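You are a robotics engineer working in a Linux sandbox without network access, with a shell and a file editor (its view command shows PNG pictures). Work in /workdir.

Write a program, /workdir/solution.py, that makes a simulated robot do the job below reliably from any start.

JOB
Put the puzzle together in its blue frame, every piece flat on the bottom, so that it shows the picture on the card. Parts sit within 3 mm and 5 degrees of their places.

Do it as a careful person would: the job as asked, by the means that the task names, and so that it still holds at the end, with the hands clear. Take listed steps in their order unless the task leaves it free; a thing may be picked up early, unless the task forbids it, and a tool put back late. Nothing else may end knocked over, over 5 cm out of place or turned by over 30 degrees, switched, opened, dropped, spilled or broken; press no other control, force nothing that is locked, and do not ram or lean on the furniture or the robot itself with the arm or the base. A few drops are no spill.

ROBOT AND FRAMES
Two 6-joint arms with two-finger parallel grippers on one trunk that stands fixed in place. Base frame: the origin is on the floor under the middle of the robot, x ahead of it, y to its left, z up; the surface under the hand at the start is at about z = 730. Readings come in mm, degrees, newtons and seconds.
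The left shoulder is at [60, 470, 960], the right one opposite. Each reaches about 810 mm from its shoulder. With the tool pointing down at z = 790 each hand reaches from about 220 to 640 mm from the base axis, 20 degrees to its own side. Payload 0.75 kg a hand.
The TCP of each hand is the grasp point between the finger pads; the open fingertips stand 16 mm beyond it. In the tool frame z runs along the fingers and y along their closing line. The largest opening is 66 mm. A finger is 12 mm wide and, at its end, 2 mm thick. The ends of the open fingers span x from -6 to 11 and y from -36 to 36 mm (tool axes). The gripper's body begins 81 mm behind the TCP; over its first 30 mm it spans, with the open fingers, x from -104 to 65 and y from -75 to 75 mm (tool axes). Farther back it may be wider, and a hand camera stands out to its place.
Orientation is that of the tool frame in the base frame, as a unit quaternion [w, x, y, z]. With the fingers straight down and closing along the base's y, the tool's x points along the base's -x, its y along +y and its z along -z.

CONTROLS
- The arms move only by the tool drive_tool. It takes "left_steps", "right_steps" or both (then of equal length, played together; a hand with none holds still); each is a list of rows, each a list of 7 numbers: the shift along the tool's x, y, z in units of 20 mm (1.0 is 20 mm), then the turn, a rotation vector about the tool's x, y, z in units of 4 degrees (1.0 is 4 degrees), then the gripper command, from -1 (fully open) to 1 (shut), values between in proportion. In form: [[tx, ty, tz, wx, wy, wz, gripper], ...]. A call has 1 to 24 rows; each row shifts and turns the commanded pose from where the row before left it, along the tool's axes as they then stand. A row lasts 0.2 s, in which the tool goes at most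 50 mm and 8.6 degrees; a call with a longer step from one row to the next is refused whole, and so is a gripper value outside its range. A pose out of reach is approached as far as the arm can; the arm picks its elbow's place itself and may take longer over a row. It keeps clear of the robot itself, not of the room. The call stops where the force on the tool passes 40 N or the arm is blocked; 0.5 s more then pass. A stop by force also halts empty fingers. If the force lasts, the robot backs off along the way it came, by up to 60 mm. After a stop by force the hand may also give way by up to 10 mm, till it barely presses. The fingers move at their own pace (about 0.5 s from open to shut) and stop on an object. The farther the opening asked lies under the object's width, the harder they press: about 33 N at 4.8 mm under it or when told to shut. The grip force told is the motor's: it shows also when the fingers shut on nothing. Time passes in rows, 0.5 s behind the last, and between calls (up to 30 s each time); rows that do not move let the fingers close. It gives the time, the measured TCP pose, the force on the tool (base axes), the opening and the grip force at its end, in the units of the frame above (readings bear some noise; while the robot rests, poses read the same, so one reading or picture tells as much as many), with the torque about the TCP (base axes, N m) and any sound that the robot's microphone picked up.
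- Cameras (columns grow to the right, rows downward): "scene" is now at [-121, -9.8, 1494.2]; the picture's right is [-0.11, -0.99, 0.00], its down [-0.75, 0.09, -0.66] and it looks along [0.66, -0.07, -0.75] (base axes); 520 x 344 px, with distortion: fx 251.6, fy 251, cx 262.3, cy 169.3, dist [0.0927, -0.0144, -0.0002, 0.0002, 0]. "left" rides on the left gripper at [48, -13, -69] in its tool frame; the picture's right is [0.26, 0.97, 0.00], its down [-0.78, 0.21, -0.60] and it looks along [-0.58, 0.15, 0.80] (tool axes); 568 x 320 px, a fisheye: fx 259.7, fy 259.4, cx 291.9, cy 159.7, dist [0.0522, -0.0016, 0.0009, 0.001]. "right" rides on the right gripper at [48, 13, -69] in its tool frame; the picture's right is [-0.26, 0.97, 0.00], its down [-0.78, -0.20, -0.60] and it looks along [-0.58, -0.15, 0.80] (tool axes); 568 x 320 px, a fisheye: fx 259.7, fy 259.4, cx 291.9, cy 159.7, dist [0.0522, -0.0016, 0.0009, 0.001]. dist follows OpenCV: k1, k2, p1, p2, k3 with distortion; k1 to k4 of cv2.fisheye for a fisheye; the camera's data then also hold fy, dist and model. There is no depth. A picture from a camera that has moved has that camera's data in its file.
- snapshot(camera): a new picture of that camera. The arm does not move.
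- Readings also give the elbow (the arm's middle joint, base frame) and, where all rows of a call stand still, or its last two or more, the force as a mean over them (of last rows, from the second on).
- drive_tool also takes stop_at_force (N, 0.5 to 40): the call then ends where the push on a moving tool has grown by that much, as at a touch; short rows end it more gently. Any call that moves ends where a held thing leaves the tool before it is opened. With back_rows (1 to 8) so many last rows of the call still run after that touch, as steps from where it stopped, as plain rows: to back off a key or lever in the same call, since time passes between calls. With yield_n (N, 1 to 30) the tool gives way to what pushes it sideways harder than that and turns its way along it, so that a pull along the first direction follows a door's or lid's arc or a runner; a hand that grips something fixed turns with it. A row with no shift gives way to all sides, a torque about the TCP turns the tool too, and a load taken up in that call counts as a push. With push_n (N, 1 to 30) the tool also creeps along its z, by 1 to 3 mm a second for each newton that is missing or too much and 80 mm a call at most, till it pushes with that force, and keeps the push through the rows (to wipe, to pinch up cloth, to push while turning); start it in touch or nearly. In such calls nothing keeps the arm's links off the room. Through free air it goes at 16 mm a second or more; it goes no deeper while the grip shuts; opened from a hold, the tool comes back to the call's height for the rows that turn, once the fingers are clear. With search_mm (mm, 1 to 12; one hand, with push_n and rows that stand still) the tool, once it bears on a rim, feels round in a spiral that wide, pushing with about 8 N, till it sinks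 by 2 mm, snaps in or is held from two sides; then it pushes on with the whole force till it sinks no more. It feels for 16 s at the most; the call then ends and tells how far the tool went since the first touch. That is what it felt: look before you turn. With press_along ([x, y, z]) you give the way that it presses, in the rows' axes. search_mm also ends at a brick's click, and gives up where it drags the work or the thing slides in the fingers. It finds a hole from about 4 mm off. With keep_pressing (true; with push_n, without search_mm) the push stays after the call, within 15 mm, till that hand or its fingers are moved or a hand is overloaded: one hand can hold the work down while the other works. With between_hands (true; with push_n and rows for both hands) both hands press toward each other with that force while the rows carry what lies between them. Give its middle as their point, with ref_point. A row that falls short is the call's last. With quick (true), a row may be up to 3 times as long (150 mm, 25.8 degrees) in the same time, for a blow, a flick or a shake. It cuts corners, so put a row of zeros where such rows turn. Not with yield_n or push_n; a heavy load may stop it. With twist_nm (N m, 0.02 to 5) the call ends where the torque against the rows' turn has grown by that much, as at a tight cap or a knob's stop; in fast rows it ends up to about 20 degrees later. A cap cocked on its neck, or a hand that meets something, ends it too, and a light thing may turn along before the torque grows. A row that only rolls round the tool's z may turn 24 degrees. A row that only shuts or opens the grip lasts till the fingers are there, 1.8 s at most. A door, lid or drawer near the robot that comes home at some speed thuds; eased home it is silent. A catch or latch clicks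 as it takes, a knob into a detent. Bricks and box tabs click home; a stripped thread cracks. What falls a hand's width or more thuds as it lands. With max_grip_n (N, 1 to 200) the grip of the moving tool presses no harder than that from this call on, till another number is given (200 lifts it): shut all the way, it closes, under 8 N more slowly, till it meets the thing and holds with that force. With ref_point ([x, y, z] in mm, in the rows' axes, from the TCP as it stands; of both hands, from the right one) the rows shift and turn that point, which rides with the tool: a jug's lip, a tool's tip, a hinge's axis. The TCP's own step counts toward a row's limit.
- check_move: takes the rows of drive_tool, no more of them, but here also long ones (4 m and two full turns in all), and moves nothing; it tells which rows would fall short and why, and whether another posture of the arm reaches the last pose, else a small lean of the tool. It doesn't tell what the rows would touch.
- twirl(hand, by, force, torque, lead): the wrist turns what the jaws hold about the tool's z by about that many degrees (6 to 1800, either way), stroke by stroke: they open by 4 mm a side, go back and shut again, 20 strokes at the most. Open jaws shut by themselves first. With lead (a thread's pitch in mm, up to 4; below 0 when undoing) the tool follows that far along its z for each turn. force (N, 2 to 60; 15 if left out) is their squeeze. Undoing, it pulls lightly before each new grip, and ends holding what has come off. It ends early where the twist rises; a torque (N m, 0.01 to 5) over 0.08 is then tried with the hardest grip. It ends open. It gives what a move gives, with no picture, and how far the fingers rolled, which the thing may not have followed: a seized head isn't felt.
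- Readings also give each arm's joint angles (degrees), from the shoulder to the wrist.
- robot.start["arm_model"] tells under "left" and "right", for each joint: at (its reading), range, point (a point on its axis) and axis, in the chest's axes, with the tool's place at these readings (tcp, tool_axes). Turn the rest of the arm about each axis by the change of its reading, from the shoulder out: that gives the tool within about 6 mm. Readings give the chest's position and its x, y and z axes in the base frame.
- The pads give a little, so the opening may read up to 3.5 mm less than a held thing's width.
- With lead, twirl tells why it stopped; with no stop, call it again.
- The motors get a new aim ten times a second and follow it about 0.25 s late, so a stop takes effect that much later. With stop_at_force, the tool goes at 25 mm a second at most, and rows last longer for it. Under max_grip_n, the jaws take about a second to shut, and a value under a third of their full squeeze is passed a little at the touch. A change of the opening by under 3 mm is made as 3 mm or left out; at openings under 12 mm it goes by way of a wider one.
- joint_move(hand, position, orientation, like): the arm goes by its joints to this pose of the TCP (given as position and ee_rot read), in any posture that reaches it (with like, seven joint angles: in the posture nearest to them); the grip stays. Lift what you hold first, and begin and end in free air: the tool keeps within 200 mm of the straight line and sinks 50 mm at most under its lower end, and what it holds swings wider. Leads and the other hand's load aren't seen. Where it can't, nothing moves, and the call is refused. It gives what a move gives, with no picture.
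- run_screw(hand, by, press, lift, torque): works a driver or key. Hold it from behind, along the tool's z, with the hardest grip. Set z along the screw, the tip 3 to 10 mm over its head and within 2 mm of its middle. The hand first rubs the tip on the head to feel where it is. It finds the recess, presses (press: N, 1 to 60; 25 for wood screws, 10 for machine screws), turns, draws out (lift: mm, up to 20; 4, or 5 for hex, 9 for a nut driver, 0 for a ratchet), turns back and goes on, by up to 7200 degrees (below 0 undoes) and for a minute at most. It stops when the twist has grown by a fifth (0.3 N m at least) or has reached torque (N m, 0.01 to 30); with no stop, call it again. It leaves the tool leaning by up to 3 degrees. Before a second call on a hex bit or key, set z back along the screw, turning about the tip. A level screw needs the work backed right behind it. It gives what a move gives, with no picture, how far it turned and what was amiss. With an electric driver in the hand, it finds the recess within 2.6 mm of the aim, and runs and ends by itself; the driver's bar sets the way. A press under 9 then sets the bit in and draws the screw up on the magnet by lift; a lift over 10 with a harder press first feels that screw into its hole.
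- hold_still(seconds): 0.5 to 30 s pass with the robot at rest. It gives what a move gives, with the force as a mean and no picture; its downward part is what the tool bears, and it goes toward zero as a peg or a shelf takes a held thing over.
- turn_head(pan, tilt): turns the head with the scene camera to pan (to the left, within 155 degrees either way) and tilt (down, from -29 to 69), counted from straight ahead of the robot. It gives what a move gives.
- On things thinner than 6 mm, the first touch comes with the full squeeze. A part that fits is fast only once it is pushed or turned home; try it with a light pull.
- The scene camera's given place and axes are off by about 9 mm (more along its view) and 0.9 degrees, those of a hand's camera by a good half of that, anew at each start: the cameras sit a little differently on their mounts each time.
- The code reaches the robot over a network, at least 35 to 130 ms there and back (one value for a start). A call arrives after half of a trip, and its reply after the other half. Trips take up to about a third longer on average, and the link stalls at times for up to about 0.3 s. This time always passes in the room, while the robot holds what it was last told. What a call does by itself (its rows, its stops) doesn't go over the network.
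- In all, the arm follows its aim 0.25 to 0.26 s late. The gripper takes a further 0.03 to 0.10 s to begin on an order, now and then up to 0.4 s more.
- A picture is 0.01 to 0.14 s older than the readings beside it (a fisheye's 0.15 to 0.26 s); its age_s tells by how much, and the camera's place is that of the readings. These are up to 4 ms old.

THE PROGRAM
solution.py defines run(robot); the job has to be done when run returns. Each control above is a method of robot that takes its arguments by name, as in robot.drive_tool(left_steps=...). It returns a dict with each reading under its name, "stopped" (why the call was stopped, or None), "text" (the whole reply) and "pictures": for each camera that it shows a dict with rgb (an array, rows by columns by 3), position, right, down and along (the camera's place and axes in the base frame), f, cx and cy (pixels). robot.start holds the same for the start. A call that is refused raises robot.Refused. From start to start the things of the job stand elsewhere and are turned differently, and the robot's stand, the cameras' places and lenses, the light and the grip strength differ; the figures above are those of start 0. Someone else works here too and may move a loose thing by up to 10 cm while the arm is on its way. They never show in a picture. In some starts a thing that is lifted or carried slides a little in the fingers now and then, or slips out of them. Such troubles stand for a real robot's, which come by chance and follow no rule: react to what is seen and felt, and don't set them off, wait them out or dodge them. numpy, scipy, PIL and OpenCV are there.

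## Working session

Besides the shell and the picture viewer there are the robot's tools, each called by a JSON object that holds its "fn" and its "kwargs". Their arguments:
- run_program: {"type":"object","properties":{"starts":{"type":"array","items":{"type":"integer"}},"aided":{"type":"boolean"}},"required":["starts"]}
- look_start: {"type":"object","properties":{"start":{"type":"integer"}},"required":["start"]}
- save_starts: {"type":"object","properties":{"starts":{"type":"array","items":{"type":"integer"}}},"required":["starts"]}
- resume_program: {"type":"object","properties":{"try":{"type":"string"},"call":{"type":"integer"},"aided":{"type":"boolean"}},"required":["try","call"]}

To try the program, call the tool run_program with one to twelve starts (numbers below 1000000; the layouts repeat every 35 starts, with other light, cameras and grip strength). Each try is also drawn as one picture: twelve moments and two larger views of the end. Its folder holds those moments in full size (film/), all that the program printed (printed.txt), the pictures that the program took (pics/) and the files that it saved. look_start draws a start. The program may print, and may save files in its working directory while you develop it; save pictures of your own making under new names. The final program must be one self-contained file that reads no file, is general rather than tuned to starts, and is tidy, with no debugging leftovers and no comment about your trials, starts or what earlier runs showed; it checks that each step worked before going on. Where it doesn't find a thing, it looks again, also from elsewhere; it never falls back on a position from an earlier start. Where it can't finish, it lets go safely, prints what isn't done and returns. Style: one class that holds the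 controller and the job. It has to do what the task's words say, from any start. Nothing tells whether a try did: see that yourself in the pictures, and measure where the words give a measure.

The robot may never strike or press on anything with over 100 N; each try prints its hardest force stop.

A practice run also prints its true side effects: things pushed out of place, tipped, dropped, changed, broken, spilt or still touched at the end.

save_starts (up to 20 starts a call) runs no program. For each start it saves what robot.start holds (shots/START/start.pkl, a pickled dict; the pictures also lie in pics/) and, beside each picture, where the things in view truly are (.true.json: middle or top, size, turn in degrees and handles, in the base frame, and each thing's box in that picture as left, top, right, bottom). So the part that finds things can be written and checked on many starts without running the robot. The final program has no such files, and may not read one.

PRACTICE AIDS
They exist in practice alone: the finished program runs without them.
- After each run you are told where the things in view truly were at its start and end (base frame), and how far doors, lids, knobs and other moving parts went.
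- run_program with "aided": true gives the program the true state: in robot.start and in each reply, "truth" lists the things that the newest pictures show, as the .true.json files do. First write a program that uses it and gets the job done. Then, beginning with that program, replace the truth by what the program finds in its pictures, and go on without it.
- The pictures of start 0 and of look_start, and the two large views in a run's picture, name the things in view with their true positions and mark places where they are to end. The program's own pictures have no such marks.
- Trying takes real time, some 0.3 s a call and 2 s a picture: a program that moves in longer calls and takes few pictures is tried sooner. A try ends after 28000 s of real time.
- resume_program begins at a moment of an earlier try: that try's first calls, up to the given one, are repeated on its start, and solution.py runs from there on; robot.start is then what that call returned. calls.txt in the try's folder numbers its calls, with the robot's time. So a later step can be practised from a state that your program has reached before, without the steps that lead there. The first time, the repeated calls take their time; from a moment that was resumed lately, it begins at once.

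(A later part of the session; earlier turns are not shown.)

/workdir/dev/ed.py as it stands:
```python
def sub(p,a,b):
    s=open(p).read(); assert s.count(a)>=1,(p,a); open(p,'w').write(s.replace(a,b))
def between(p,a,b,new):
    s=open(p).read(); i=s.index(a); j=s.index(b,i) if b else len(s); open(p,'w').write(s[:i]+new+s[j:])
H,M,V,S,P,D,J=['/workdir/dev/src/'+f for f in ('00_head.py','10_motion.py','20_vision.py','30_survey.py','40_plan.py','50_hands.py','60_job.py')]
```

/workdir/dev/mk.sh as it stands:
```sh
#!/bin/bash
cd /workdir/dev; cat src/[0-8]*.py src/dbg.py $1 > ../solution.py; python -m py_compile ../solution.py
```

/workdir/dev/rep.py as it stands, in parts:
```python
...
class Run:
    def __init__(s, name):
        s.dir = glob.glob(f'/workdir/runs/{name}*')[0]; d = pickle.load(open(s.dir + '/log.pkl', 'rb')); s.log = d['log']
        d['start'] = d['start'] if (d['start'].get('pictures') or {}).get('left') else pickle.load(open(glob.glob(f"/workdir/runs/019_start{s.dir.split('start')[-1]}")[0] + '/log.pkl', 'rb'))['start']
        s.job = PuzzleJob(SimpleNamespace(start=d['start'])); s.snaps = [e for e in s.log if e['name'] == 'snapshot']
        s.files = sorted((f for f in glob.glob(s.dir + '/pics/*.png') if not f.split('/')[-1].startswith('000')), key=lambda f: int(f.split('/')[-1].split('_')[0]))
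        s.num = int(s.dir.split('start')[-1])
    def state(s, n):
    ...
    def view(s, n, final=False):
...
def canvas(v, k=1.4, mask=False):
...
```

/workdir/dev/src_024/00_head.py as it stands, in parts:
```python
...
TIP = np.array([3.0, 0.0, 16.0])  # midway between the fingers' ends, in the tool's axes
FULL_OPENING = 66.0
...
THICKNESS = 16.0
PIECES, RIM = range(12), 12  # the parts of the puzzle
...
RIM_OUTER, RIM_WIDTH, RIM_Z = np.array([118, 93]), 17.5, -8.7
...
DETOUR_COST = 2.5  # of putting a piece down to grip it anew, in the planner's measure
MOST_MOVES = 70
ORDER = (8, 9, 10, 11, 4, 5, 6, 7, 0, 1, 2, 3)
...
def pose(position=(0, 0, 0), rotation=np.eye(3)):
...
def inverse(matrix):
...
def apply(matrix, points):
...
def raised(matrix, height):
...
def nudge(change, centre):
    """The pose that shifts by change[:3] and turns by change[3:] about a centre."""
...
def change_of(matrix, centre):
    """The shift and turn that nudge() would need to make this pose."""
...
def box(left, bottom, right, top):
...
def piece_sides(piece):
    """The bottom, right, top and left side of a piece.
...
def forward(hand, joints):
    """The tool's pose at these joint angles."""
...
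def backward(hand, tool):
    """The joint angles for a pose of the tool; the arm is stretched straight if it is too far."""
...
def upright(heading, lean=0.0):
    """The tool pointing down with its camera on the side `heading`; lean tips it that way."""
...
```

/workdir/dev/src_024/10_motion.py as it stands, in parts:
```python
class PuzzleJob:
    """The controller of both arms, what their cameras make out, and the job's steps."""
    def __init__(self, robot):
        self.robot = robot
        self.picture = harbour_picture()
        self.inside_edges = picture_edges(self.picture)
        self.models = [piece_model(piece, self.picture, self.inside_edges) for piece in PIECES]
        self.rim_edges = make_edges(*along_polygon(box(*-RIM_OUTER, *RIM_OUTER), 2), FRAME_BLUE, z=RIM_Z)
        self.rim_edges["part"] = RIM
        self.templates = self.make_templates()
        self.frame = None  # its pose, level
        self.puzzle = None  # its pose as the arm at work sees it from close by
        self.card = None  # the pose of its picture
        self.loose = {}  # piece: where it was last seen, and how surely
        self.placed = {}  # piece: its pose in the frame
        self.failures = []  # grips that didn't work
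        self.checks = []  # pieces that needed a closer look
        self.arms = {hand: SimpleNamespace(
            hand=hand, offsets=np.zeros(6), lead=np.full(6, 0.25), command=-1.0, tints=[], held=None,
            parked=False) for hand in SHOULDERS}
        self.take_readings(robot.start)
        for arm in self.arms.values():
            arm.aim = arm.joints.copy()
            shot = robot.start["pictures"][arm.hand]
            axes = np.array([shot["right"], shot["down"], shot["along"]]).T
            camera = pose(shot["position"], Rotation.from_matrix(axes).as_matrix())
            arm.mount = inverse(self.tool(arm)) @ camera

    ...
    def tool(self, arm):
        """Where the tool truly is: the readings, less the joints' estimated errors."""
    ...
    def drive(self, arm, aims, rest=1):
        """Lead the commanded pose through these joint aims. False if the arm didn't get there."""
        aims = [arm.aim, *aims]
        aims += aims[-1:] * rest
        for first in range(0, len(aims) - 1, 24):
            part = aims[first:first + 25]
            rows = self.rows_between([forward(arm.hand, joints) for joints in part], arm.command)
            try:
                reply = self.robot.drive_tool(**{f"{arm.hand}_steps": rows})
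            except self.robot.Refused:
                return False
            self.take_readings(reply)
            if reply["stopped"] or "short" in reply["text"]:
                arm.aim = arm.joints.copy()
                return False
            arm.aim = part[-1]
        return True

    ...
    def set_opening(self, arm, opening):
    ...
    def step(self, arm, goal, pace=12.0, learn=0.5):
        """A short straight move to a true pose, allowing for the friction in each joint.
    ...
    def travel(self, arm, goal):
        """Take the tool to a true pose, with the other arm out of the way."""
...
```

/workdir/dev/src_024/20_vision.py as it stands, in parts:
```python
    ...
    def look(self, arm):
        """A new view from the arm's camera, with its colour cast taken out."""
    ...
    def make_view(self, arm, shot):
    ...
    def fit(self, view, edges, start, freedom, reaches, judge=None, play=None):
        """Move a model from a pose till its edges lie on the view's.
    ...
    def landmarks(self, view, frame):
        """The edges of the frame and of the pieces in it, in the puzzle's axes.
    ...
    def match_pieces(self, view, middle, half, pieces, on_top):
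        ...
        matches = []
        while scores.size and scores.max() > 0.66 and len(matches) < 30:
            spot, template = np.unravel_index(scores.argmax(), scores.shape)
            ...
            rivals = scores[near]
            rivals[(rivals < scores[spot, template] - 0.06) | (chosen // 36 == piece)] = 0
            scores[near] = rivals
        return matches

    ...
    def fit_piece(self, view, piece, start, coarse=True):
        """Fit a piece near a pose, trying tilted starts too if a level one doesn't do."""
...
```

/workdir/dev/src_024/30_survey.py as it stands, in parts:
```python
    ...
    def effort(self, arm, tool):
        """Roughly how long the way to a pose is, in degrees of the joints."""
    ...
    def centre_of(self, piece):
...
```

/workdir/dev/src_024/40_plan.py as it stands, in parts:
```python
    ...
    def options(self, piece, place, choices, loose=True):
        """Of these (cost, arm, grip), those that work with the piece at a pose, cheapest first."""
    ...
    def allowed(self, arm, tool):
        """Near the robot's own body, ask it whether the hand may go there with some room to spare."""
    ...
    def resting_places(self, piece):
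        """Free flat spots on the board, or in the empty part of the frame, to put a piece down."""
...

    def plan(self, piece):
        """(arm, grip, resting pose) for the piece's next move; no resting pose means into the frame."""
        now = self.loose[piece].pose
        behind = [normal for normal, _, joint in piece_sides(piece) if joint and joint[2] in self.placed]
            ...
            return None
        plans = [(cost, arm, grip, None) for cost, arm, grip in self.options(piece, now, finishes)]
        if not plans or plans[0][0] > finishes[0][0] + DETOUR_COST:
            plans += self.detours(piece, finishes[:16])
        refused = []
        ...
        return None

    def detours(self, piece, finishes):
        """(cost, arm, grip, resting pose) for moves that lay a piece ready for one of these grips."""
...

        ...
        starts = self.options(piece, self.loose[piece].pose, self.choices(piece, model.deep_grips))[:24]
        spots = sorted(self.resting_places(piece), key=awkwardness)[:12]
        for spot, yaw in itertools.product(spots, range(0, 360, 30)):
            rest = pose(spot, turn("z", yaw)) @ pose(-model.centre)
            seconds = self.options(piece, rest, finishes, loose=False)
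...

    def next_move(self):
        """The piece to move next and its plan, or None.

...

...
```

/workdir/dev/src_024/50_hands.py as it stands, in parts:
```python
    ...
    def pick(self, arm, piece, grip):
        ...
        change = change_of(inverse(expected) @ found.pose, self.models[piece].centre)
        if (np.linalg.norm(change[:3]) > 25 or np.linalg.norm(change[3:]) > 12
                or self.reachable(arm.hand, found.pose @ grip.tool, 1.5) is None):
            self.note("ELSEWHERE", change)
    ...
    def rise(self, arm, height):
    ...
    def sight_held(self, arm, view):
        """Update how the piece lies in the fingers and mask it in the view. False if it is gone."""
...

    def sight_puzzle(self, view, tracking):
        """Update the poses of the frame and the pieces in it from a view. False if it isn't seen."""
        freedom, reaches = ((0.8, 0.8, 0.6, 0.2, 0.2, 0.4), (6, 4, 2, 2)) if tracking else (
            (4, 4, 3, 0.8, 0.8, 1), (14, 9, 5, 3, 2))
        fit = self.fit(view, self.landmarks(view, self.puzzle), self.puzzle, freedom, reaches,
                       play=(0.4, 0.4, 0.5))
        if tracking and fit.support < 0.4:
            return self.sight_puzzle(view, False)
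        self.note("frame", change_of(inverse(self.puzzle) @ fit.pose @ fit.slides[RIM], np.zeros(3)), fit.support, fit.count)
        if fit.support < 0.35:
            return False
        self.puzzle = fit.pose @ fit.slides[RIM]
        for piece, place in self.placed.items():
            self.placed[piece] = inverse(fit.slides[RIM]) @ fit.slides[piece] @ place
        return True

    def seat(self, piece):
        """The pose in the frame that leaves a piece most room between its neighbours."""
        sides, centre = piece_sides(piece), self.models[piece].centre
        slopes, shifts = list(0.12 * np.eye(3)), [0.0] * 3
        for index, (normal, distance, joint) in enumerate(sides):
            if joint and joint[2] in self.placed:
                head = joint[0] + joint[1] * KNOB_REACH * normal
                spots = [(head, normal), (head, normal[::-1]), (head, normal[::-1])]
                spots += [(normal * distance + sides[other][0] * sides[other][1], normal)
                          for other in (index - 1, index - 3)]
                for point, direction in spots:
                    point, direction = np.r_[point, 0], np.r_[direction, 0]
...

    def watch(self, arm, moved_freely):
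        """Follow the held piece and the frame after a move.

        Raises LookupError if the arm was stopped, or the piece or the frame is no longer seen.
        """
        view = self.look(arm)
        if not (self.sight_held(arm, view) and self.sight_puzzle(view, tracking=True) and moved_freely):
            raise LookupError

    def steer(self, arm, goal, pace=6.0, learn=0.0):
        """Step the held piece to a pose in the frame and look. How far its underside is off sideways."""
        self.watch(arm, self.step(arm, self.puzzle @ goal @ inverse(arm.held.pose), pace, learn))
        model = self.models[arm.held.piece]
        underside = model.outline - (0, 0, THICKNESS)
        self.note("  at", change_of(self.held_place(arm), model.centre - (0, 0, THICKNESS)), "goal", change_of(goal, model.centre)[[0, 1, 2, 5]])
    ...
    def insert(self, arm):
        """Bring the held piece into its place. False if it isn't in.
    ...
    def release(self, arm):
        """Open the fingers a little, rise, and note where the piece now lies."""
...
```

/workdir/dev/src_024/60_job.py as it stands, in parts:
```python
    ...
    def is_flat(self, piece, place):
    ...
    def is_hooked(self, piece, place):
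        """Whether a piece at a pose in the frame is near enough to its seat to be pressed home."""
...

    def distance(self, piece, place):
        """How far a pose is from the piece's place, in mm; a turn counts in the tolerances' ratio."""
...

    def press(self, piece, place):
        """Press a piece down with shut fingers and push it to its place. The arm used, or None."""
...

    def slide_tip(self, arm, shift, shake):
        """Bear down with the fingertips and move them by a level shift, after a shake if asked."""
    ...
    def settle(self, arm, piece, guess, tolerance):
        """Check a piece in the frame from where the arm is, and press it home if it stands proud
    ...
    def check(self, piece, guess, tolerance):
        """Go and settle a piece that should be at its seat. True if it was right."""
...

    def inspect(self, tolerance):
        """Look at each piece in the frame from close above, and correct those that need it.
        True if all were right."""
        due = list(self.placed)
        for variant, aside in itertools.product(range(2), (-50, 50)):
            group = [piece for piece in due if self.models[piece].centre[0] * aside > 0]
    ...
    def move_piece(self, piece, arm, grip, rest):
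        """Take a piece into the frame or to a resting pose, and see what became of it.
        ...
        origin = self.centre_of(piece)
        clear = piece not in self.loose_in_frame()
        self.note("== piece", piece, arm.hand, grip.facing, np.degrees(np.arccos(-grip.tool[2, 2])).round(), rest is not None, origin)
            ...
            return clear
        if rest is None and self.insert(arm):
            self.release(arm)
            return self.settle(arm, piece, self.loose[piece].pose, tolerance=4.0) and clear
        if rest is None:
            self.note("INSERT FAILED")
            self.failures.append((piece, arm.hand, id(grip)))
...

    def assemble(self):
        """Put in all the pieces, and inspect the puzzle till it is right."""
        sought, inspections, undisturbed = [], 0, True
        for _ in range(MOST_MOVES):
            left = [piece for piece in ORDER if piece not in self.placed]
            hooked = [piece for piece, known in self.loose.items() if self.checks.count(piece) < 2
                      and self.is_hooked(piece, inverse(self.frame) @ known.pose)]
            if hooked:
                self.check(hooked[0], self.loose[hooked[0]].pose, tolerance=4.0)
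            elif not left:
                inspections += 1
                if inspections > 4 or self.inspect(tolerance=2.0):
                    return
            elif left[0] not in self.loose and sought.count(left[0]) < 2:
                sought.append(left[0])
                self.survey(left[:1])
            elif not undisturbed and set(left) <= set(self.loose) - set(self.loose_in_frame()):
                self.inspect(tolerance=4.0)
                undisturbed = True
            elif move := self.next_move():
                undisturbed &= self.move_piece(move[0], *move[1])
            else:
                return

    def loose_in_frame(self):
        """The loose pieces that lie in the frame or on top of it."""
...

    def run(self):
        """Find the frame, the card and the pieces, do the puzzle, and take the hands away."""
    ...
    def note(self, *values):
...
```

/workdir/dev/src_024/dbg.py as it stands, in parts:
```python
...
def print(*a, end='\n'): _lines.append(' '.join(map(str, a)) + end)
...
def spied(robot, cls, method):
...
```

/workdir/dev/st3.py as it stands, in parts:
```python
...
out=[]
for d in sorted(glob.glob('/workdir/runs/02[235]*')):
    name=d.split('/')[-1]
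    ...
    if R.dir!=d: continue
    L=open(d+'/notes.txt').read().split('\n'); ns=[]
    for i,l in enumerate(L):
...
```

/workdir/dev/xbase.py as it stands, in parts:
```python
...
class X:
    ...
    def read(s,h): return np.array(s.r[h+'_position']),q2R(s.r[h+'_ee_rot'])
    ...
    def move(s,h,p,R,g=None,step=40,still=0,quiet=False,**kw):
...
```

```bash
cd /workdir/dev; cat > st4.py <<'EOF'
from rep import *
from multiprocessing import Pool
def one(d):
    name=d.split('/')[-1]; out=[]; piv=[]
    R=Run(name)
    if R.dir!=d: return out,piv
    L=open(d+'/notes.txt').read().split('\n'); ns=[]; first=False; start=None; cur=None
    for i,l in enumerate(L):
        if ' == piece' in l: first=True; start=None; cur=[name,l.split()[0],0,0,False]; piv.append(cur)
        if 'INSERT FAILED' in l: cur[4]=True
        if l.strip().startswith('snap'):
            n=int(l.split()[1]); nxt=[x.split()[1] if len(x.split())>1 else '' for x in L[i+1:i+4]]
            if nxt[:2]==['held','frame'] and first: ns.append((n,0)); first=False; start='next'
            elif nxt[:2]==['frame','SEAT']: ns.append((n,1))
            elif nxt[:2]==['held','frame']:
                e=R.snaps[n]; a=e['state']['arms'][e['kw']['camera']]
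                if isinstance(start,str): start=a.held.pose
                if start is not None:
                    cur[2]=max(cur[2],np.linalg.norm(change_of(inverse(start)@a.held.pose,np.zeros(3))[3:]))
                    cur[3]=max(cur[3],np.degrees(np.arccos(-forward(a.hand,a.joints+a.offsets)[2,2])))
    j=R.job; j.note=lambda *a:None
    for n,k in ns:
        v=R.view(n)
        if not j.placed: continue
        if k==0: j.sight_held(v.arm,v); st=j.frame
        else: st=j.puzzle
        E=j.landmarks(v,st)
        full=j.fit(v,E,st,(4,4,3,.8,.8,1),(14,9,5,3,2),play=(.4,.4,.5))
        rim=j.fit(v,E[E['part']==RIM],st,(4,4,3,.8,.8,1),(14,9,5,3,2))
        rel=inverse(full.pose@full.slides[RIM])@rim.pose
        c=change_of(rel,np.zeros(3)); h=abs(apply(rel,box(-100,-75,100,75)@np.eye(2,3))[:,2]).max()
        out.append([k,*c,h,rim.support,rim.count,full.support,rim.doubt[2],rim.doubt[3:5].max(),R.num,n])
    return out,piv
res=Pool(4).map(one,sorted(glob.glob('/workdir/runs/02[235]*')))
out=np.array([x for o,p in res for x in o]); piv=[x for o,p in res for x in p if x[3]]
for k in (0,1): print(k,(out[:,0]==k).sum()); print(np.percentile(out[out[:,0]==k][:,1:-2],[0,1,5,50,95,99,100],axis=0))
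print(out[np.argsort(-out[:,7])[:6]])
print(np.percentile([x[2:4] for x in piv],[50,90,99,100],axis=0))
for x in sorted(piv,key=lambda x:-x[2])[:12]: print(x)
EOF
nproc; time python st4.py
```

```text
2
0 274
[[ -2.44 -11.47  -3.53  -1.1   -1.    -2.02   0.02   0.26  26.     0.69   0.09   0.14]
 [ -1.25  -2.2   -1.56  -0.56  -0.44  -0.86   0.05   0.33  32.73   0.76   0.09   0.16]
 [ -0.45  -0.2   -0.32  -0.33  -0.25  -0.11   0.08   0.64  63.6    0.82   0.11   0.18]
 [ -0.     0.03  -0.    -0.02  -0.02  -0.     0.33   0.97 132.5    0.93   0.32   0.39]
 [  0.5    0.5    0.36   0.14   0.2    0.1    1.21   1.   243.05   0.97   1.31   0.77]
 [  0.83   2.21   0.65   0.23   0.32   0.21   2.76   1.   278.     0.98   2.67   0.78]
 [  1.43   5.44   0.98   0.37   0.4    0.39   4.31   1.   283.     0.99   2.71   0.79]]
1 284
[[ -0.84  -1.12  -3.52  -0.51  -1.62  -0.27   0.01   0.73  85.     0.68   0.08   0.13]
 [ -0.71  -0.47  -0.94  -0.35  -0.34  -0.17   0.03   0.83  97.83   0.72   0.09   0.14]
 [ -0.32  -0.28  -0.27  -0.2   -0.16  -0.12   0.07   0.89 112.     0.78   0.1    0.16]
 [  0.02   0.04  -0.04  -0.04   0.01  -0.01   0.31   0.99 163.     0.87   0.25   0.35]
 [  0.47   0.27   0.19   0.17   0.23   0.07   0.96   1.   265.85   0.91   2.37   0.66]
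 [  0.7    0.52   0.41   0.28   0.34   0.13   1.82   1.   298.17   0.93   2.64   0.68]
 [  1.07   2.22   0.51   0.56   0.36   0.29   5.94   1.01 306.     0.93   2.68   0.74]]
[[   1.     -0.57   -1.12   -2.39    0.56   -1.62    0.29    5.94    0.73   85.      0.89    1.32    0.61 4212.     80.  ]
 [   1.      1.07    2.22   -3.52   -0.23   -0.29   -0.09    4.33    0.84  111.      0.84    1.2     0.62   31.     73.  ]
 [   0.      1.15    2.16   -3.53   -0.29   -0.22   -0.22    4.31    0.58   58.      0.93    1.17    0.7    20.     83.  ]
 [   0.      0.91    2.13   -3.17   -0.35   -0.37   -0.05    4.27    0.32   32.      0.87    1.18    0.74   10.     65.  ]
 [   1.      0.99    2.11   -3.22   -0.41   -0.28   -0.14    4.24    0.9   104.      0.87    1.3     0.62   32.     82.  ]
 [   0.      1.43    0.34    0.64   -1.1    -1.     -1.4     3.84    0.81   86.      0.91    0.78    0.71   62.    144.  ]]
[[ 0.34 10.49]
 [ 1.7  19.26]
 [ 5.13 31.88]
 [ 8.05 36.67]]
['022_start65', '328.9', np.float64(8.052201605693044), np.float64(10.726144119495459), False]
['023_start32', '712.9', np.float64(6.2463719301848), np.float64(6.233244632646397), False]
['023_start20', '448.4', np.float64(5.321128919839271), np.float64(10.556517000719916), False]
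['023_start20', '317.8', np.float64(5.128733009329386), np.float64(24.88330739732317), False]
['023_start49', '609.1', np.float64(4.6316298161717375), np.float64(22.204169018226988), False]
['022_start18', '483.6', np.float64(4.610971851125322), np.float64(22.963463432926087), False]
['023_start24', '449.0', np.float64(4.44303866110392), np.float64(22.019313827762474), False]
['023_start91', '520.8', np.float64(4.3451847009770725), np.float64(14.266094577117867), False]
['023_start32', '474.4', np.float64(4.310850060954124), np.float64(4.817720792359034), False]
['023_start20', '546.8', np.float64(4.230348108973633), np.float64(22.15514349765537), False]
['023_start31', '489.1', np.float64(4.169442075184662), np.float64(14.742629710359854), False]
['023_start26', '474.4', np.float64(4.088797047815006), np.float64(5.084985902635815), False]
real	1m24.970s
user	2m44.705s
sys	0m1.884s
```

```bash
cd /workdir/dev; cat ../runs/024_start4212/pics/134_right.json; cat > st5.py <<'EOF'
from rep import *
D='/workdir/runs/024_start4212/pics/'
R=Run('025_start4212'); j=R.job; j.note=lambda *a:None
start=pickle.load(open(R.dir+'/log.pkl','rb'))['start']
nominal={h:a.mount.copy() for h,a in PuzzleJob(SimpleNamespace(start=start)).arms.items()}
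R.state(100); ims=[]
for name,op in (('126_right',46),('128_right',46),('131_right',56),('134_right',56),('140_left',66),('156_right',66),('187_right',66),('191_right',66),('238_right',66)):
    s=json.load(open(D+name+'.json')); h=name.split('_')[1]; a=j.arms[h]
    cam=pose(s['position'],Rotation.from_matrix(np.array([s['right'],s['down'],s['along']]).T).as_matrix())
    a.joints=backward(h,cam@inverse(nominal[h])); a.opening=op; s['rgb']=cv2.imread(D+name+'.png')[:,:,::-1]
    v=j.make_view(a,s); j.placed={8:np.eye(4)}; E=j.landmarks(v,j.frame)
    full=j.fit(v,E,j.frame,(4,4,3,.8,.8,1),(14,9,5,3,2),play=(.4,.4,.5)); rim=j.fit(v,E[E['part']==RIM],j.frame,(4,4,3,.8,.8,1),(14,9,5,3,2))
    print(name,'rim',change_of(inverse(j.frame)@rim.pose,np.zeros(3)),round(rim.support,2),rim.doubt[2].round(2),'full',change_of(inverse(rim.pose)@full.pose,np.zeros(3)),round(full.support,2))
    im=canvas(v,0.9); j.placed={}
    for p in (8,9):
        f=max((j.fit_piece(v,p,raised(rim.pose,z)) for z in (0,6,35)),key=lambda f:f.support); print('    ',p,change_of(inverse(rim.pose)@f.pose,j.models[p].centre),round(f.support,2))
EOF
python st5.py
```

```text
{"position": [496.3, -53.0, 985.5], "right": [-0.2503, -0.9664, -0.0584], "down": [-0.8984, 0.2095, 0.3858], "along": [-0.3607, 0.1491, -0.9207], "f": 259.7, "cx": 291.9, "cy": 159.7, "fy": 259.4, "dist": [0.0522, -0.0016, 0.0009, 0.001], "model": "fisheye", "age_s": 0.189}126_right rim [-1.66 -0.13  0.67 -0.52 -0.27 -0.16] 0.93 0.13 full [-0.37 -1.72 -0.05  0.11  0.08 -1.37] 0.86
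     8 [ 0.58 -0.13  0.03 -0.6   0.08 -3.  ] 0.81
     9 [ 0.89 -1.74  4.23 -0.03 -0.13  0.14] 0.86
128_right rim [-1.61 -0.24  0.56 -0.51 -0.23 -0.17] 0.94 0.12 full [-0.81 -0.53 -0.01 -0.02 -0.05 -0.72] 0.83
     8 [-0.09  0.36  0.53 -0.45 -1.11 -1.82] 0.79
     9 [ 0.26 -0.51  5.32 -0.05 -0.32  0.45] 0.85
131_right rim [-2.72  0.23  0.41 -0.57 -0.32  0.16] 0.87 0.12 full [ 0.33  0.95 -0.04 -0.02 -0.01 -1.35] 0.52
     8 [ 0.78  0.96 36.09 -0.77  2.5  -1.97] 0.83
     9 [ 1.54  0.26 37.88 -0.16  3.    1.25] 0.88
134_right rim [-2.84 -0.57  0.57 -0.51 -0.34  0.11] 0.96 0.16 full [-0.47  1.54  0.02 -0.    0.    0.33] 0.75
     8 [0.08 1.2  4.71 8.65 0.37 2.27] 0.62
     9 [-0.5   2.36 12.51 15.11  0.78  0.58] 0.77
140_left rim [-3.64 -1.08  0.14 -0.1  -0.15 -0.01] 1.0 0.31 full [-0.88  2.   -0.27 -0.4  -0.19  0.82] 0.62
     8 [ 0.01  0.92  4.55 10.9   0.34  1.97] 0.66
     9 [-0.21  2.29  5.05  7.12  1.02  0.17] 0.69
156_right rim [-2.71 -0.04  0.72 -0.56 -0.31  0.11] 1.0 0.11 full [ 0.71  0.38 -0.03 -0.03 -0.03  0.07] 0.71
     8 [ 0.7   0.8   3.92  9.61 -0.29  1.95] 0.55
     9 [0.66 1.99 4.85 7.59 0.43 0.5 ] 0.77
187_right rim [-2.91  0.12  0.67 -0.55 -0.31  0.11] 1.0 0.11 full [ 0.61  0.72 -0.02 -0.02 -0.01  0.08] 0.68
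     8 [ 0.5   1.01  4.65 10.62 -0.56  3.26] 0.49
     9 [-0.01  3.17  5.32  8.07  0.29  1.43] 0.77
191_right rim [-1.88  1.29 -0.16  0.22 -0.43  0.19] 1.0 0.26 full [-0.95  1.54  0.    0.01 -0.04 -0.49] 0.74
     8 [ 0.23  0.89  3.86 12.53 -1.76  2.78] 0.65
     9 [-0.28  3.    5.4   7.92  0.19  1.45] 0.75
238_right rim [-2.02  0.82  0.31 -0.06 -0.64  0.17] 0.99 0.15 full [ 0.7   0.81 -0.05 -0.05 -0.01  0.35] 0.76
     8 [ 0.68  0.48  4.76 10.48 -0.9   3.  ] 0.7
     9 [0.21 2.54 5.25 7.8  0.33 1.3 ] 0.78
```

```bash
cd /workdir/dev; cat > /tmp/e.py <<'EOF'
from ed import *
sub(H,'MOST_MOVES = 70','MOST_MOVES = 90')
# --- hands
between(D,'    def sight_puzzle(','    def seat(','''    def sight_puzzle(self, view, tracking):
        """Update the poses of the frame and the pieces in it from a view. False if it isn't seen.

        Where the rim shows clearly and the pieces don't agree with it, the rim alone counts.
        """
        freedom, reaches = ((0.8, 0.8, 0.6, 0.2, 0.2, 0.4), (6, 4, 2, 2)) if tracking else (
            (4, 4, 3, 0.8, 0.8, 1), (14, 9, 5, 3, 2))
        edges = self.landmarks(view, self.puzzle)
        fit = self.fit(view, edges, self.puzzle, freedom, reaches, play=(0.4, 0.4, 0.5))
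        if tracking and fit.support < 0.4:
            return self.sight_puzzle(view, False)
        if not tracking:
            rim = self.fit(view, edges[edges["part"] == RIM], self.puzzle, freedom, reaches)
            gap = abs(apply(inverse(rim.pose) @ fit.pose, self.rim_edges["point"])[:, 2] - RIM_Z).max()
            if rim.support > 0.8 and rim.doubt[2] < 0.7 and (gap > 3 or fit.support < 0.35):
                self.note("RIMONLY", gap, fit.support, rim.support)
                self.puzzle = rim.pose
                return True
        self.note("frame", change_of(inverse(self.puzzle) @ fit.pose @ fit.slides[RIM], np.zeros(3)), fit.support, fit.count)
        if fit.support < 0.35:
            return False
        self.puzzle = fit.pose @ fit.slides[RIM]
        for piece, place in self.placed.items():
            self.placed[piece] = inverse(fit.slides[RIM]) @ fit.slides[piece] @ place
        return True

''')
between(D,'    def watch(','    def steer(','''    def watch(self, arm, moved_freely):
        """Follow the held piece and the frame after a move.

        Raises LookupError if the arm was stopped, the piece or the frame is no longer seen, or the
        piece is being levered round in the fingers.
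        """
        view = self.look(arm)
        if not (self.sight_held(arm, view) and self.sight_puzzle(view, tracking=True) and moved_freely):
            raise LookupError
        if np.linalg.norm(change_of(arm.held.pose @ inverse(arm.held.arrival), TIP)[3:]) > 14:
            self.note("PIVOTED")
            raise LookupError

''')
sub(D,'''            return False
        alone = not any(''','''            return False
        arm.held.arrival = arm.held.pose
        alone = not any(''')
sub(D,'''        if (np.linalg.norm(change[:3]) > 25 or np.linalg.norm(change[3:]) > 12
''','''        if (np.linalg.norm(change[:3]) > 25 or np.linalg.norm(change[3:]) > 12 or self.is_nearly_in(piece)
''')
# --- plan
sub(P,'''    def plan(self, piece):
        """(arm, grip, resting pose) for the piece's next move; no resting pose means into the frame."""
''','''    def plan(self, piece, away):
        """(arm, grip, resting pose) for the piece's next move; no resting pose means into the frame.

        away: the piece has to be laid down outside the frame.
        """
''')
sub(P,'''        plans = [(cost, arm, grip, None) for cost, arm, grip in self.options(piece, now, finishes)]
''','''        plans = [] if away else [(*option, None) for option in self.options(piece, now, finishes)]
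''')
sub(P,'self.detours(piece, finishes[:16])','self.detours(piece, finishes[:16], away)')
sub(P,'def detours(self, piece, finishes):','def detours(self, piece, finishes, away):')
sub(P,'''        spots = sorted(self.resting_places(piece), key=awkwardness)[:12]
        for spot, yaw in itertools.product(spots, range(0, 360, 30)):
''','''        spots = [spot for spot in self.resting_places(piece) if not (away and self.is_in_frame(spot))]
        for spot, yaw in itertools.product(sorted(spots, key=awkwardness)[:12], range(0, 360, 30)):
''')
between(P,'    def next_move(',None,'''    def is_in_frame(self, point):
        return (abs(apply(inverse(self.frame), point)[:2]) < RIM_OUTER).all()

    def next_move(self):
        """The piece to move next and its plan, or None.

        Pieces go in from the far left corner on, so that each meets two neighbours at most. One that
        keeps failing has to wait, and others that lie loose in the frame are first taken out.
        """
        def setbacks(piece):
            return sum(failure[0] == piece for failure in self.failures) // 4

        def delay(piece):
            awaited = sum(joint[2] not in self.placed for _, _, joint in piece_sides(piece)[2:] if joint)
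            return awaited + setbacks(piece)

        queue = sorted((piece for piece in ORDER if piece in self.loose), key=delay)
        strays = [piece for piece in queue if self.is_in_frame(self.centre_of(piece)) and setbacks(piece) < 2]
        strays = [] if strays == queue[:1] else sorted(strays, key=lambda piece: -self.centre_of(piece)[2])
        for index, piece in enumerate(strays + queue):
            plan = self.plan(piece, away=index < len(strays))
            if plan:
                return piece, plan
        return None
''')
# --- job
sub(J,'''    def distance(self, piece, place):''','''    def is_nearly_in(self, piece):
        """Whether pressing a loose piece home is still worth a try."""
        return (self.checks.count(piece) < 2
                and self.is_hooked(piece, inverse(self.frame) @ self.loose[piece].pose))

    def is_covered(self, piece):
        """Whether a loose piece lies on a placed one."""
        centre = apply(self.frame, self.models[piece].centre)
        return any(np.linalg.norm((self.centre_of(other) - centre)[:2]) < 43 for other in self.loose)

    def distance(self, piece, place):''')
sub(J,'''    def inspect(self, tolerance):
        """Look at each piece in the frame from close above, and correct those that need it.
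        True if all were right."""
        due = list(self.placed)
''','''    def inspect(self, pieces, tolerance):
        """Look at these placed pieces from close above, and correct those that need it.
        True if all were right."""
        due = list(pieces)
''')
sub(J,'clear = piece not in self.loose_in_frame()','clear = not self.is_in_frame(origin)')
sub(J,'''        if rest is None and self.insert(arm):
            self.release(arm)
            return self.settle(arm, piece, self.loose[piece].pose, tolerance=4.0) and clear
''','''        self.checks.clear()
        if rest is None and self.insert(arm):
            self.release(arm)
            clear &= self.settle(arm, piece, self.loose[piece].pose, tolerance=4.0)
            if piece not in self.placed:
                self.failures.append((piece, arm.hand, id(grip)))
            return clear
''')
between(J,'    def assemble(','    def run(','''    def assemble(self):
        """Put in all the pieces. Inspect them after any trouble, and at the end till all are right."""
        sought, inspections, suspects = [], 0, set()
        for _ in range(MOST_MOVES):
            left = [piece for piece in ORDER if piece not in self.placed]
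            exposed = [piece for piece in self.placed if piece in suspects and not self.is_covered(piece)]
            hooked = [piece for piece in self.loose if self.is_nearly_in(piece)]
            if not left:
                inspections += 1
                if inspections > 4 or self.inspect(ORDER, tolerance=2.0):
                    return
            elif left[0] not in self.loose and sought.count(left[0]) < 2:
                sought.append(left[0])
                self.survey(left[:1])
            elif exposed:
                suspects -= set(exposed)
                self.inspect(exposed, tolerance=4.0)
            elif hooked:
                self.check(hooked[0], self.loose[hooked[0]].pose, tolerance=4.0)
            elif not (move := self.next_move()):
                return
            elif not self.move_piece(move[0], *move[1]):
                suspects = set(self.placed)

''')
sub(M,'self.checks = []  # pieces that needed a closer look','self.checks = []  # pieces that needed a closer look since the last one was moved')
EOF
python < /tmp/e.py; grep -n "loose_in_frame\|\.plan(" src/*.py p1.py
cat > e4.py <<'EOF'
class Stale(PuzzleJob):
    def assemble(self):
        self.note("LOOSE", {p: change_of(inverse(self.frame) @ k.pose, self.models[p].centre) for p, k in self.loose.items() if p in (8, 9)})
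        self.loose.pop(8, None); self.placed[8] = np.eye(4)
        self.loose[9] = SimpleNamespace(pose=self.frame @ nudge((0, 2.3, 5, 8, 0, 0), self.models[9].centre), quality=1.2, doubt=0)
        real = self.move_piece
        def first(*a):
            self.move_piece = real; return False
        self.move_piece = first; self.checks = [9, 9]
        nm = self.next_move
        def once():
            self.next_move = nm; self.checks = []; return 9, (None, None, None)
        self.next_move = once
        super().assemble()
    def next_move(self):
        return None if len(self.placed) >= 3 else super().next_move()
    def survey(self, wanted): super().survey([p for p in wanted if p in (8, 9, 10)] if len(wanted) < 12 else [10])
def run(robot):
    if 'left' not in (robot.start.get('pictures') or {}) or 'right' not in robot.start['pictures']:
        robot.start['pictures'] = {h: robot.snapshot(camera=h)['pictures'][h] for h in ('left', 'right')}
    spied(robot, Stale, 'run')
EOF
./mk.sh e4.py
```

```text
src/40_plan.py:154:            plan = self.plan(piece, away=index < len(strays))
```

{"fn": "resume_program", "kwargs": {"try": "024_start4212", "call": 114}}

```text
start 4212: the program ran to its end; ended at 804 s after 410 calls; force stops 0; side effects: none; picture: runs/026_start4212/film.png
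truly, at the start (base frame, mm): puzzle piece middle [331.0, 212.0, 747.0], turned -24.0 degrees; puzzle piece middle [574.0, 5.0, 747.0], turned 18.0 degrees; puzzle piece middle [437.0, -269.0, 747.0], turned 7.0 degrees; puzzle piece middle [463.0, 113.0, 747.0], turned 20.0 degrees; puzzle piece middle [580.0, -510.0, 738.0], turned -170.0 degrees; puzzle piece middle [325.0, -392.0, 747.0], turned 1.0 degrees; puzzle piece middle [439.0, 325.0, 743.0], turned 102.0 degrees; puzzle piece middle [436.0, -419.0, 747.0], turned 124.0 degrees; puzzle piece middle [622.0, 268.0, 744.0], turned 1.0 degrees; puzzle piece middle [513.0, 221.0, 747.0], turned 47.0 degrees; puzzle piece middle [552.0, -277.0, 747.0], turned -45.0 degrees; puzzle piece middle [345.0, -300.0, 747.0], turned -163.0 degrees; puzzle frame middle [430.0, -75.0, 745.0], turned -90.0 degrees; cream project board middle [430.0, -75.0, 737.0], turned -90.0 degrees
truly, at the end (base frame, mm): puzzle piece middle [332.0, 212.0, 747.0], turned -24.0 degrees; puzzle piece middle [574.0, 5.0, 747.0], turned 18.0 degrees; puzzle piece middle [481.0, -4.0, 752.0], turned -91.0 degrees; puzzle piece middle [463.0, 113.0, 747.0], turned 20.0 degrees; puzzle piece middle [580.0, -510.0, 738.0], turned -170.0 degrees; puzzle piece middle [474.0, -48.0, 752.0], turned -90.0 degrees; puzzle piece middle [440.0, 326.0, 743.0], turned 103.0 degrees; puzzle piece middle [436.0, -419.0, 747.0], turned 124.0 degrees; puzzle piece middle [481.0, -99.0, 752.0], turned -90.0 degrees; puzzle piece middle [514.0, 222.0, 747.0], turned 47.0 degrees; puzzle piece middle [552.0, -277.0, 747.0], turned -45.0 degrees; puzzle piece middle [345.0, -299.0, 747.0], turned -163.0 degrees; box of coloured card middle [295.0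, -880.0, 769.0], turned 180.0 degrees
placed 3 cpu 23 sim 803.8 calls 408
```

```bash
cd /workdir/dev; grep -v "snap\|held\|  at \| pick " ../runs/026_start4212/notes.txt | sed 's/  */ /g' | cut -c1-150 | awk '$2!="frame" || NR<12' | head -150
```

```text
257.3 frame [432.4 -76.09 760.24] card True {6: 1.24, 3: 1.21, 9: 1.13, 1: 1.17, 2: 1.22, 4: 1.25, 0: 1.23, 7: 1.18, 11: 1.21, 10: 0.99, 8: 0.9, 5: 1.
257.3 LOOSE {9: array([ 0.58, 1.38, 4.6 , 8.22, -0.64, 0.2 ]), 8: array([-0.39, -2.82, -0.46, 10.07, -3.06, 1.41])}
259.6 frame [-1.1 1.2 0.75 0.41 -0.3 -0.17] 0.77 291
259.6 CHECKED 8 [-0.01 0.79 4.66 8.32 1.08 2.2 ] 0.89 [0.22 0.3 1.2 1.46 2.04 0.32] [-0.03 1.48 0.46]
262.1 frame [-0.92 0.1 0.85 0.11 -0.4 -0.11] 0.72 259
262.1 CHECKED 8 [ 0.29 0.68 4.94 7.26 -0.48 2.28] 0.64 [0.3 0.34 1.05 1.68 2.35 0.57] [-0.07 1.66 1.03]
262.1 DOUBTED [8]
270.4 frame [-1.3 -2.01 0.48 0.26 0.14 -0.04] 0.7 344
270.4 SEAT 8 [-0.28 0.95 4.32 9.18 0.12 2.03] 0.81 8.18
270.4 PRESS 8
273.8 frame [-2.06 -1.96 -0.06 -0.03 -0.09 -0.14] 0.97 203
284.2 SHOVE [-0.84 -0.59] [1.6 2.26] 766.89
285.6 SHOVE [-0.84 -0.59] [1.67 2.01] 766.96
287.0 SHOVE [-0.84 -0.59] [1.72 1.64] 766.93
288.4 SHOVE [-0.84 -0.59] [1.65 1.44] 766.92
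292.7 SEAT 8 [2.76 2.57 4.14 8.9 0.08 0.52] 0.71 7.88
292.7 PRESS 8
305.7 SHOVE [-2.45 2.69] [-0.42 6.08] 767.29
307.1 SHOVE [-2.45 2.69] [1.39 2.8 ] 766.89
308.6 SHOVE [-2.45 2.69] [1.84 2.12] 766.73
310.1 SHOVE [-2.45 2.69] [1.84 1.99] 766.63
314.5 SEAT 8 [3.57 2.93 4.79 9.7 0.37 0.3 ] 0.76 8.98
314.5 PRESS 8
327.9 SHOVE [-2.77 3.55] [-3.7 7.4] 768.26
329.5 SHOVE [-2.77 3.55] [-0.24 -0.34] 768.49
332.4 SEAT 8 [ 3.47 2.23 4.69 9.47 -0.01 0.88] 0.78 8.69
340.4 SEAT 9 [ 3.43 2.81 5.28 8.13 0.43 -0.62] 0.77 8.9
340.4 PRESS 9
354.2 SHOVE [-2.7 3.55] [-6.72 -3.85] 769.78
355.7 SHOVE [-2.7 3.55] [-0.29 -1.2 ] 769.07
357.2 SHOVE [-2.7 3.55] [1.18 0.06] 768.58
358.6 SHOVE [-2.7 3.55] [-2.72 -3.23] 769.18
363.5 SEAT 9 [ 4.07 1.53 4.62 7.09 0.14 -0.73] 0.78 7.67
363.5 PRESS 9
377.1 SHOVE [-1.43 4.19] [0.97 3.11] 768.64
378.7 SHOVE [-1.43 4.19] [-0.82 -0.82] 768.93
380.1 SHOVE [-1.43 4.19] [1.86 0.74] 768.43
381.6 SHOVE [-1.43 4.19] [-2.18 -2.07] 769.06
385.8 SEAT 9 [ 3.95 1.32 4.59 6.8 0.3 -0.17] 0.76 7.58
385.8 PRESS 9
398.8 SHOVE [-1.23 3.99] [-3.65 -0.78] 768.89
400.3 SHOVE [-1.23 3.99] [1.15 0.03] 768.26
401.7 SHOVE [-1.23 3.99] [-0.02 -1.14] 768.3
403.1 SHOVE [-1.23 3.99] [ 1.37 -0.02] 768.14
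407.4 SEAT 9 [ 3.37 1.65 4.6 6.87 0.06 -0.09] 0.78 7.51
419.0 SEAT 8 [3.33 0.46 4.16 8.96 0.42 1.58] 0.7 8.04
419.0 PRESS 8
432.9 SHOVE [-0.3 3.09] [2.05 6.29] 767.96
434.4 SHOVE [-0.3 3.09] [4.31 2.74] 767.86
435.8 SHOVE [-0.3 3.09] [3.18 3.61] 767.63
437.2 SHOVE [-0.3 3.09] [3.57 3.37] 767.91
441.4 SEAT 8 [2.75 0.74 4.31 9.33 0.11 1.42] 0.78 8.22
441.4 PRESS 8
454.9 SHOVE [-0.6 2.53] [1.67 5.3 ] 768.03
456.4 SHOVE [-0.6 2.53] [2.61 4.21] 767.96
457.8 SHOVE [-0.6 2.53] [2.88 3.47] 767.44
459.3 SHOVE [-0.6 2.53] [2.91 3.54] 767.64
463.6 SEAT 8 [2.48 1.98 4.46 9.69 0.01 1.12] 0.77 8.55
463.6 PRESS 8
476.8 SHOVE [-1.84 2.32] [1.02 4.8 ] 768.42
478.2 SHOVE [-1.84 2.32] [2.92 2.22] 768.39
479.6 SHOVE [-1.84 2.32] [2.38 2.8 ] 767.78
481.0 SHOVE [-1.84 2.32] [2.76 2.36] 768.07
485.5 SEAT 8 [ 3.37 2.6 5.53 10.83 -0.09 1.05] 0.78 10.13
493.6 SEAT 9 [ 2.61 3.29 5.41 8.52 -0.39 0.62] 0.78 9.18
493.6 PRESS 9
508.6 SHOVE [-3.18 2.54] [-4.95 -1.08] 769.12
510.0 SHOVE [-3.18 2.54] [-0.57 0.94] 768.79
511.4 SHOVE [-3.18 2.54] [-0.84 0.12] 768.9
513.0 SHOVE [-3.18 2.54] [1.45 0.05] 768.53
517.3 SEAT 9 [1.85 5.1 5.56 8.33 0.43 0.6 ] 0.79 9.23
517.3 PRESS 9
530.5 SHOVE [-4.98 1.8 ] [-4.57 -0.67] 768.9
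531.9 SHOVE [-4.98 1.8 ] [-0.5 0.6] 768.6
533.3 SHOVE [-4.98 1.8 ] [-0.89 -0.34] 768.62
534.7 SHOVE [-4.98 1.8 ] [3.04 1.53] 768.13
539.6 SEAT 9 [1.46 5.33 5.65 8.58 0.25 0.8 ] 0.78 9.33
539.6 PRESS 9
552.8 SHOVE [-5.21 1.38] [-4.94 -0.95] 768.99
554.2 SHOVE [-5.21 1.38] [-1.8 0.72] 768.39
555.6 SHOVE [-5.21 1.38] [-0.31 1.17] 768.06
557.2 SHOVE [-5.21 1.38] [-1.62 -0.74] 768.63
561.5 SEAT 9 [ 2.69 2.73 4.6 6.88 0.16 -0.01] 0.78 7.56
561.5 == piece 9 right [-1. -0.] 10.0 True [486.47 -51.31 765.71]
570.1 shut 47.8 48.2
588.3 SEAT unseen 8 0.13
588.3 RECOVER 8 [484.6 -1.67 765.23]
596.5 FALLEN 8 [np.float64(0.27), np.float64(0.27), np.float64(0.16), np.float64(0.3), np.float64(0.28), np.float64(0.06)]
607.3 FALLEN 8 [np.float64(0.27), np.float64(0.26), 0.42, np.float64(0.33), np.float64(0.23), np.float64(0.19)]
609.4 FALLEN 8 [np.float64(0.27), np.float64(0.27), np.float64(0.21), np.float64(0.21), np.float64(0.16), np.float64(0.19)]
620.4 FALLEN 8 [np.float64(0.16), np.float64(0.27), np.float64(0.36), 0.42, np.float64(0.18), np.float64(0.17)]
645.2 == piece 8 right [-1. -0.] 18.0 False [ 408.98 -316.06 754.67]
660.1 shut 47.3 48.2
671.4 RIM 1.4 1.58 0.0
672.6 LOWER 1.08 1.68 1.88 0.0
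673.8 LOWER 1.09 0.84 1.15 0.0
674.9 LOWER 1.21 -0.05 0.43 0.0
678.0 SEAT 8 [ 0.85 0.08 0.35 0.23 -0.13 0.4 ] 0.95 0.5
678.0 == piece 9 right [0. 1.] 10.0 False [ 460.5 -315.54 756.12]
689.4 shut 52.3 53.2
708.0 RIM 4.64 4.74 5.14
709.2 LOWER 0.57 4.88 5.19 5.09
712.0 SEAT 9 [-0.52 -0.57 -0.08 -0.47 0.33 0.05] 0.99 0.26
716.8 == piece 10 left [1. 0.] 18.0 True [622.76 265.12 752.04]
736.3 shut 47.3 48.2
CHECK right hand would fall short: row 6 (row 6: the arm is stretched; short by 12.0 mm and 3.0 degrees; another posture of the arm reaches the last p
757.9 == piece 10 right [-1. -0.] 25.0 False [313.77 113.82 755.62]
777.7 shut 47.0 48.2
791.7 SWEEP 1.2 [0.75 0.13] 2.7 0.18
794.9 RIM 2.15 2.47 0.0
796.2 LOWER 0.75 -0.17 -0.0 0.0
799.5 SEAT 10 [ 0.14 -0.39 -0.15 -0.07 -0.28 0.13] 0.95 0.02
Not done: pieces [0, 1, 2, 3, 4, 5, 6, 7, 11] are not in their places.
```

```bash
cd /workdir/dev; cat > /tmp/e.py <<'EOF'
from ed import *
between(J,'    def press(','    def slide_tip(','''    def stroke_off_rim(self, piece, place):
        """Where the fingertips start and end to push a piece off the rim, or None if it isn't on it."""
        model, strokes = self.models[piece], {}
        underside = apply(place, model.outline - (0, 0, THICKNESS))
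        for normal, distance, joint in piece_sides(piece):
            normal = np.r_[normal, 0]
            outermost = underside[(underside @ normal).argmax()]
            overhang = outermost @ normal - distance
            if not joint and overhang > 1 and outermost[2] > RIM_Z - 1.5:
                edge = model.centre + (distance - model.centre @ normal) * normal + (0, 0, 2.5)
                strokes[overhang] = edge + (overhang + 11) * normal, edge
        return strokes[max(strokes)] if strokes else None

    def press(self, piece, place):
        """With shut fingers, push a piece off the rim, or else press it down and to its place.
        The arm used, or None."""
        spot = self.models[piece].centre + np.r_[np.clip(place[2, :2] * 150, -9, 9), 0]
        top, stroke = apply(place, spot), self.stroke_off_rim(piece, place)
        first, last = stroke or (top + (0, 0, 5), (*top[:2], -1))
        self.note("STROKE", stroke)
        rotations = [upright(heading, lean) for heading in range(0, 360, 45) for lean in (5, 15, 25)]
        touches = [SimpleNamespace(tool=pose(last - rotation @ TIP, rotation)) for rotation in rotations]
        choices = [(3 * touch.tool[2, 0] + self.effort(arm, self.frame @ touch.tool) / 100, arm, touch)
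                   for arm in self.arms.values() for touch in touches]
        for _, arm, touch in self.options(piece, self.frame, choices, loose=False)[:6]:
            if self.allowed(arm, self.frame @ touch.tool):
                break
        else:
            return None
        self.set_opening(arm, 0.0)
        self.puzzle, ready = self.frame, pose(first - last) @ touch.tool
        if (self.travel(arm, self.frame @ raised(ready, 32 - first[2]))
                and self.sight_puzzle(self.look(arm), tracking=False)
                and self.step(arm, self.puzzle @ ready)
                and self.step(arm, self.puzzle @ touch.tool, pace=2.0, learn=0) and not stroke):
            self.slide_tip(arm, self.puzzle[:2, :2] @ (spot - top)[:2], shake=not self.is_flat(piece, place))
        self.rise(arm, 40)
        self.set_opening(arm, FULL_OPENING)
        return arm

''')
sub(J,'(top + (0, 0, 5), (*top[:2], -1))','(top + (0, 0, 5), np.r_[top[:2], -1])')
EOF
python < /tmp/e.py; ./mk.sh e4.py
```

```text
(no output)
```

{"fn": "resume_program", "kwargs": {"try": "024_start4212", "call": 114}}

```text
start 4212: the program ran to its end; ended at 424 s after 154 calls; force stops 0; side effects: none; picture: runs/027_start4212/film.png
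truly, at the start (base frame, mm): puzzle piece middle [331.0, 212.0, 747.0], turned -24.0 degrees; puzzle piece middle [574.0, 5.0, 747.0], turned 18.0 degrees; puzzle piece middle [437.0, -269.0, 747.0], turned 7.0 degrees; puzzle piece middle [463.0, 113.0, 747.0], turned 20.0 degrees; puzzle piece middle [580.0, -510.0, 738.0], turned -170.0 degrees; puzzle piece middle [325.0, -392.0, 747.0], turned 1.0 degrees; puzzle piece middle [439.0, 325.0, 743.0], turned 102.0 degrees; puzzle piece middle [436.0, -419.0, 747.0], turned 124.0 degrees; puzzle piece middle [622.0, 268.0, 744.0], turned 1.0 degrees; puzzle piece middle [513.0, 221.0, 747.0], turned 47.0 degrees; puzzle piece middle [552.0, -277.0, 747.0], turned -45.0 degrees; puzzle piece middle [345.0, -300.0, 747.0], turned -163.0 degrees; puzzle frame middle [430.0, -75.0, 745.0], turned -90.0 degrees; cream project board middle [430.0, -75.0, 737.0], turned -90.0 degrees
truly, at the end (base frame, mm): puzzle piece middle [331.0, 212.0, 747.0], turned -24.0 degrees; puzzle piece middle [574.0, 5.0, 747.0], turned 18.0 degrees; puzzle piece middle [481.0, -4.0, 752.0], turned -90.0 degrees; puzzle piece middle [463.0, 113.0, 747.0], turned 20.0 degrees; puzzle piece middle [580.0, -510.0, 738.0], turned -170.0 degrees; puzzle piece middle [474.0, -48.0, 752.0], turned -90.0 degrees; puzzle piece middle [439.0, 325.0, 743.0], turned 103.0 degrees; puzzle piece middle [436.0, -419.0, 747.0], turned 124.0 degrees; puzzle piece middle [481.0, -99.0, 752.0], turned -90.0 degrees; puzzle piece middle [513.0, 222.0, 747.0], turned 47.0 degrees; puzzle piece middle [552.0, -277.0, 747.0], turned -45.0 degrees; puzzle piece middle [345.0, -299.0, 747.0], turned -163.0 degrees; box of coloured card middle [295.0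, -880.0, 769.0], turned 180.0 degrees
placed 3 cpu 15 sim 423.8 calls 152
```

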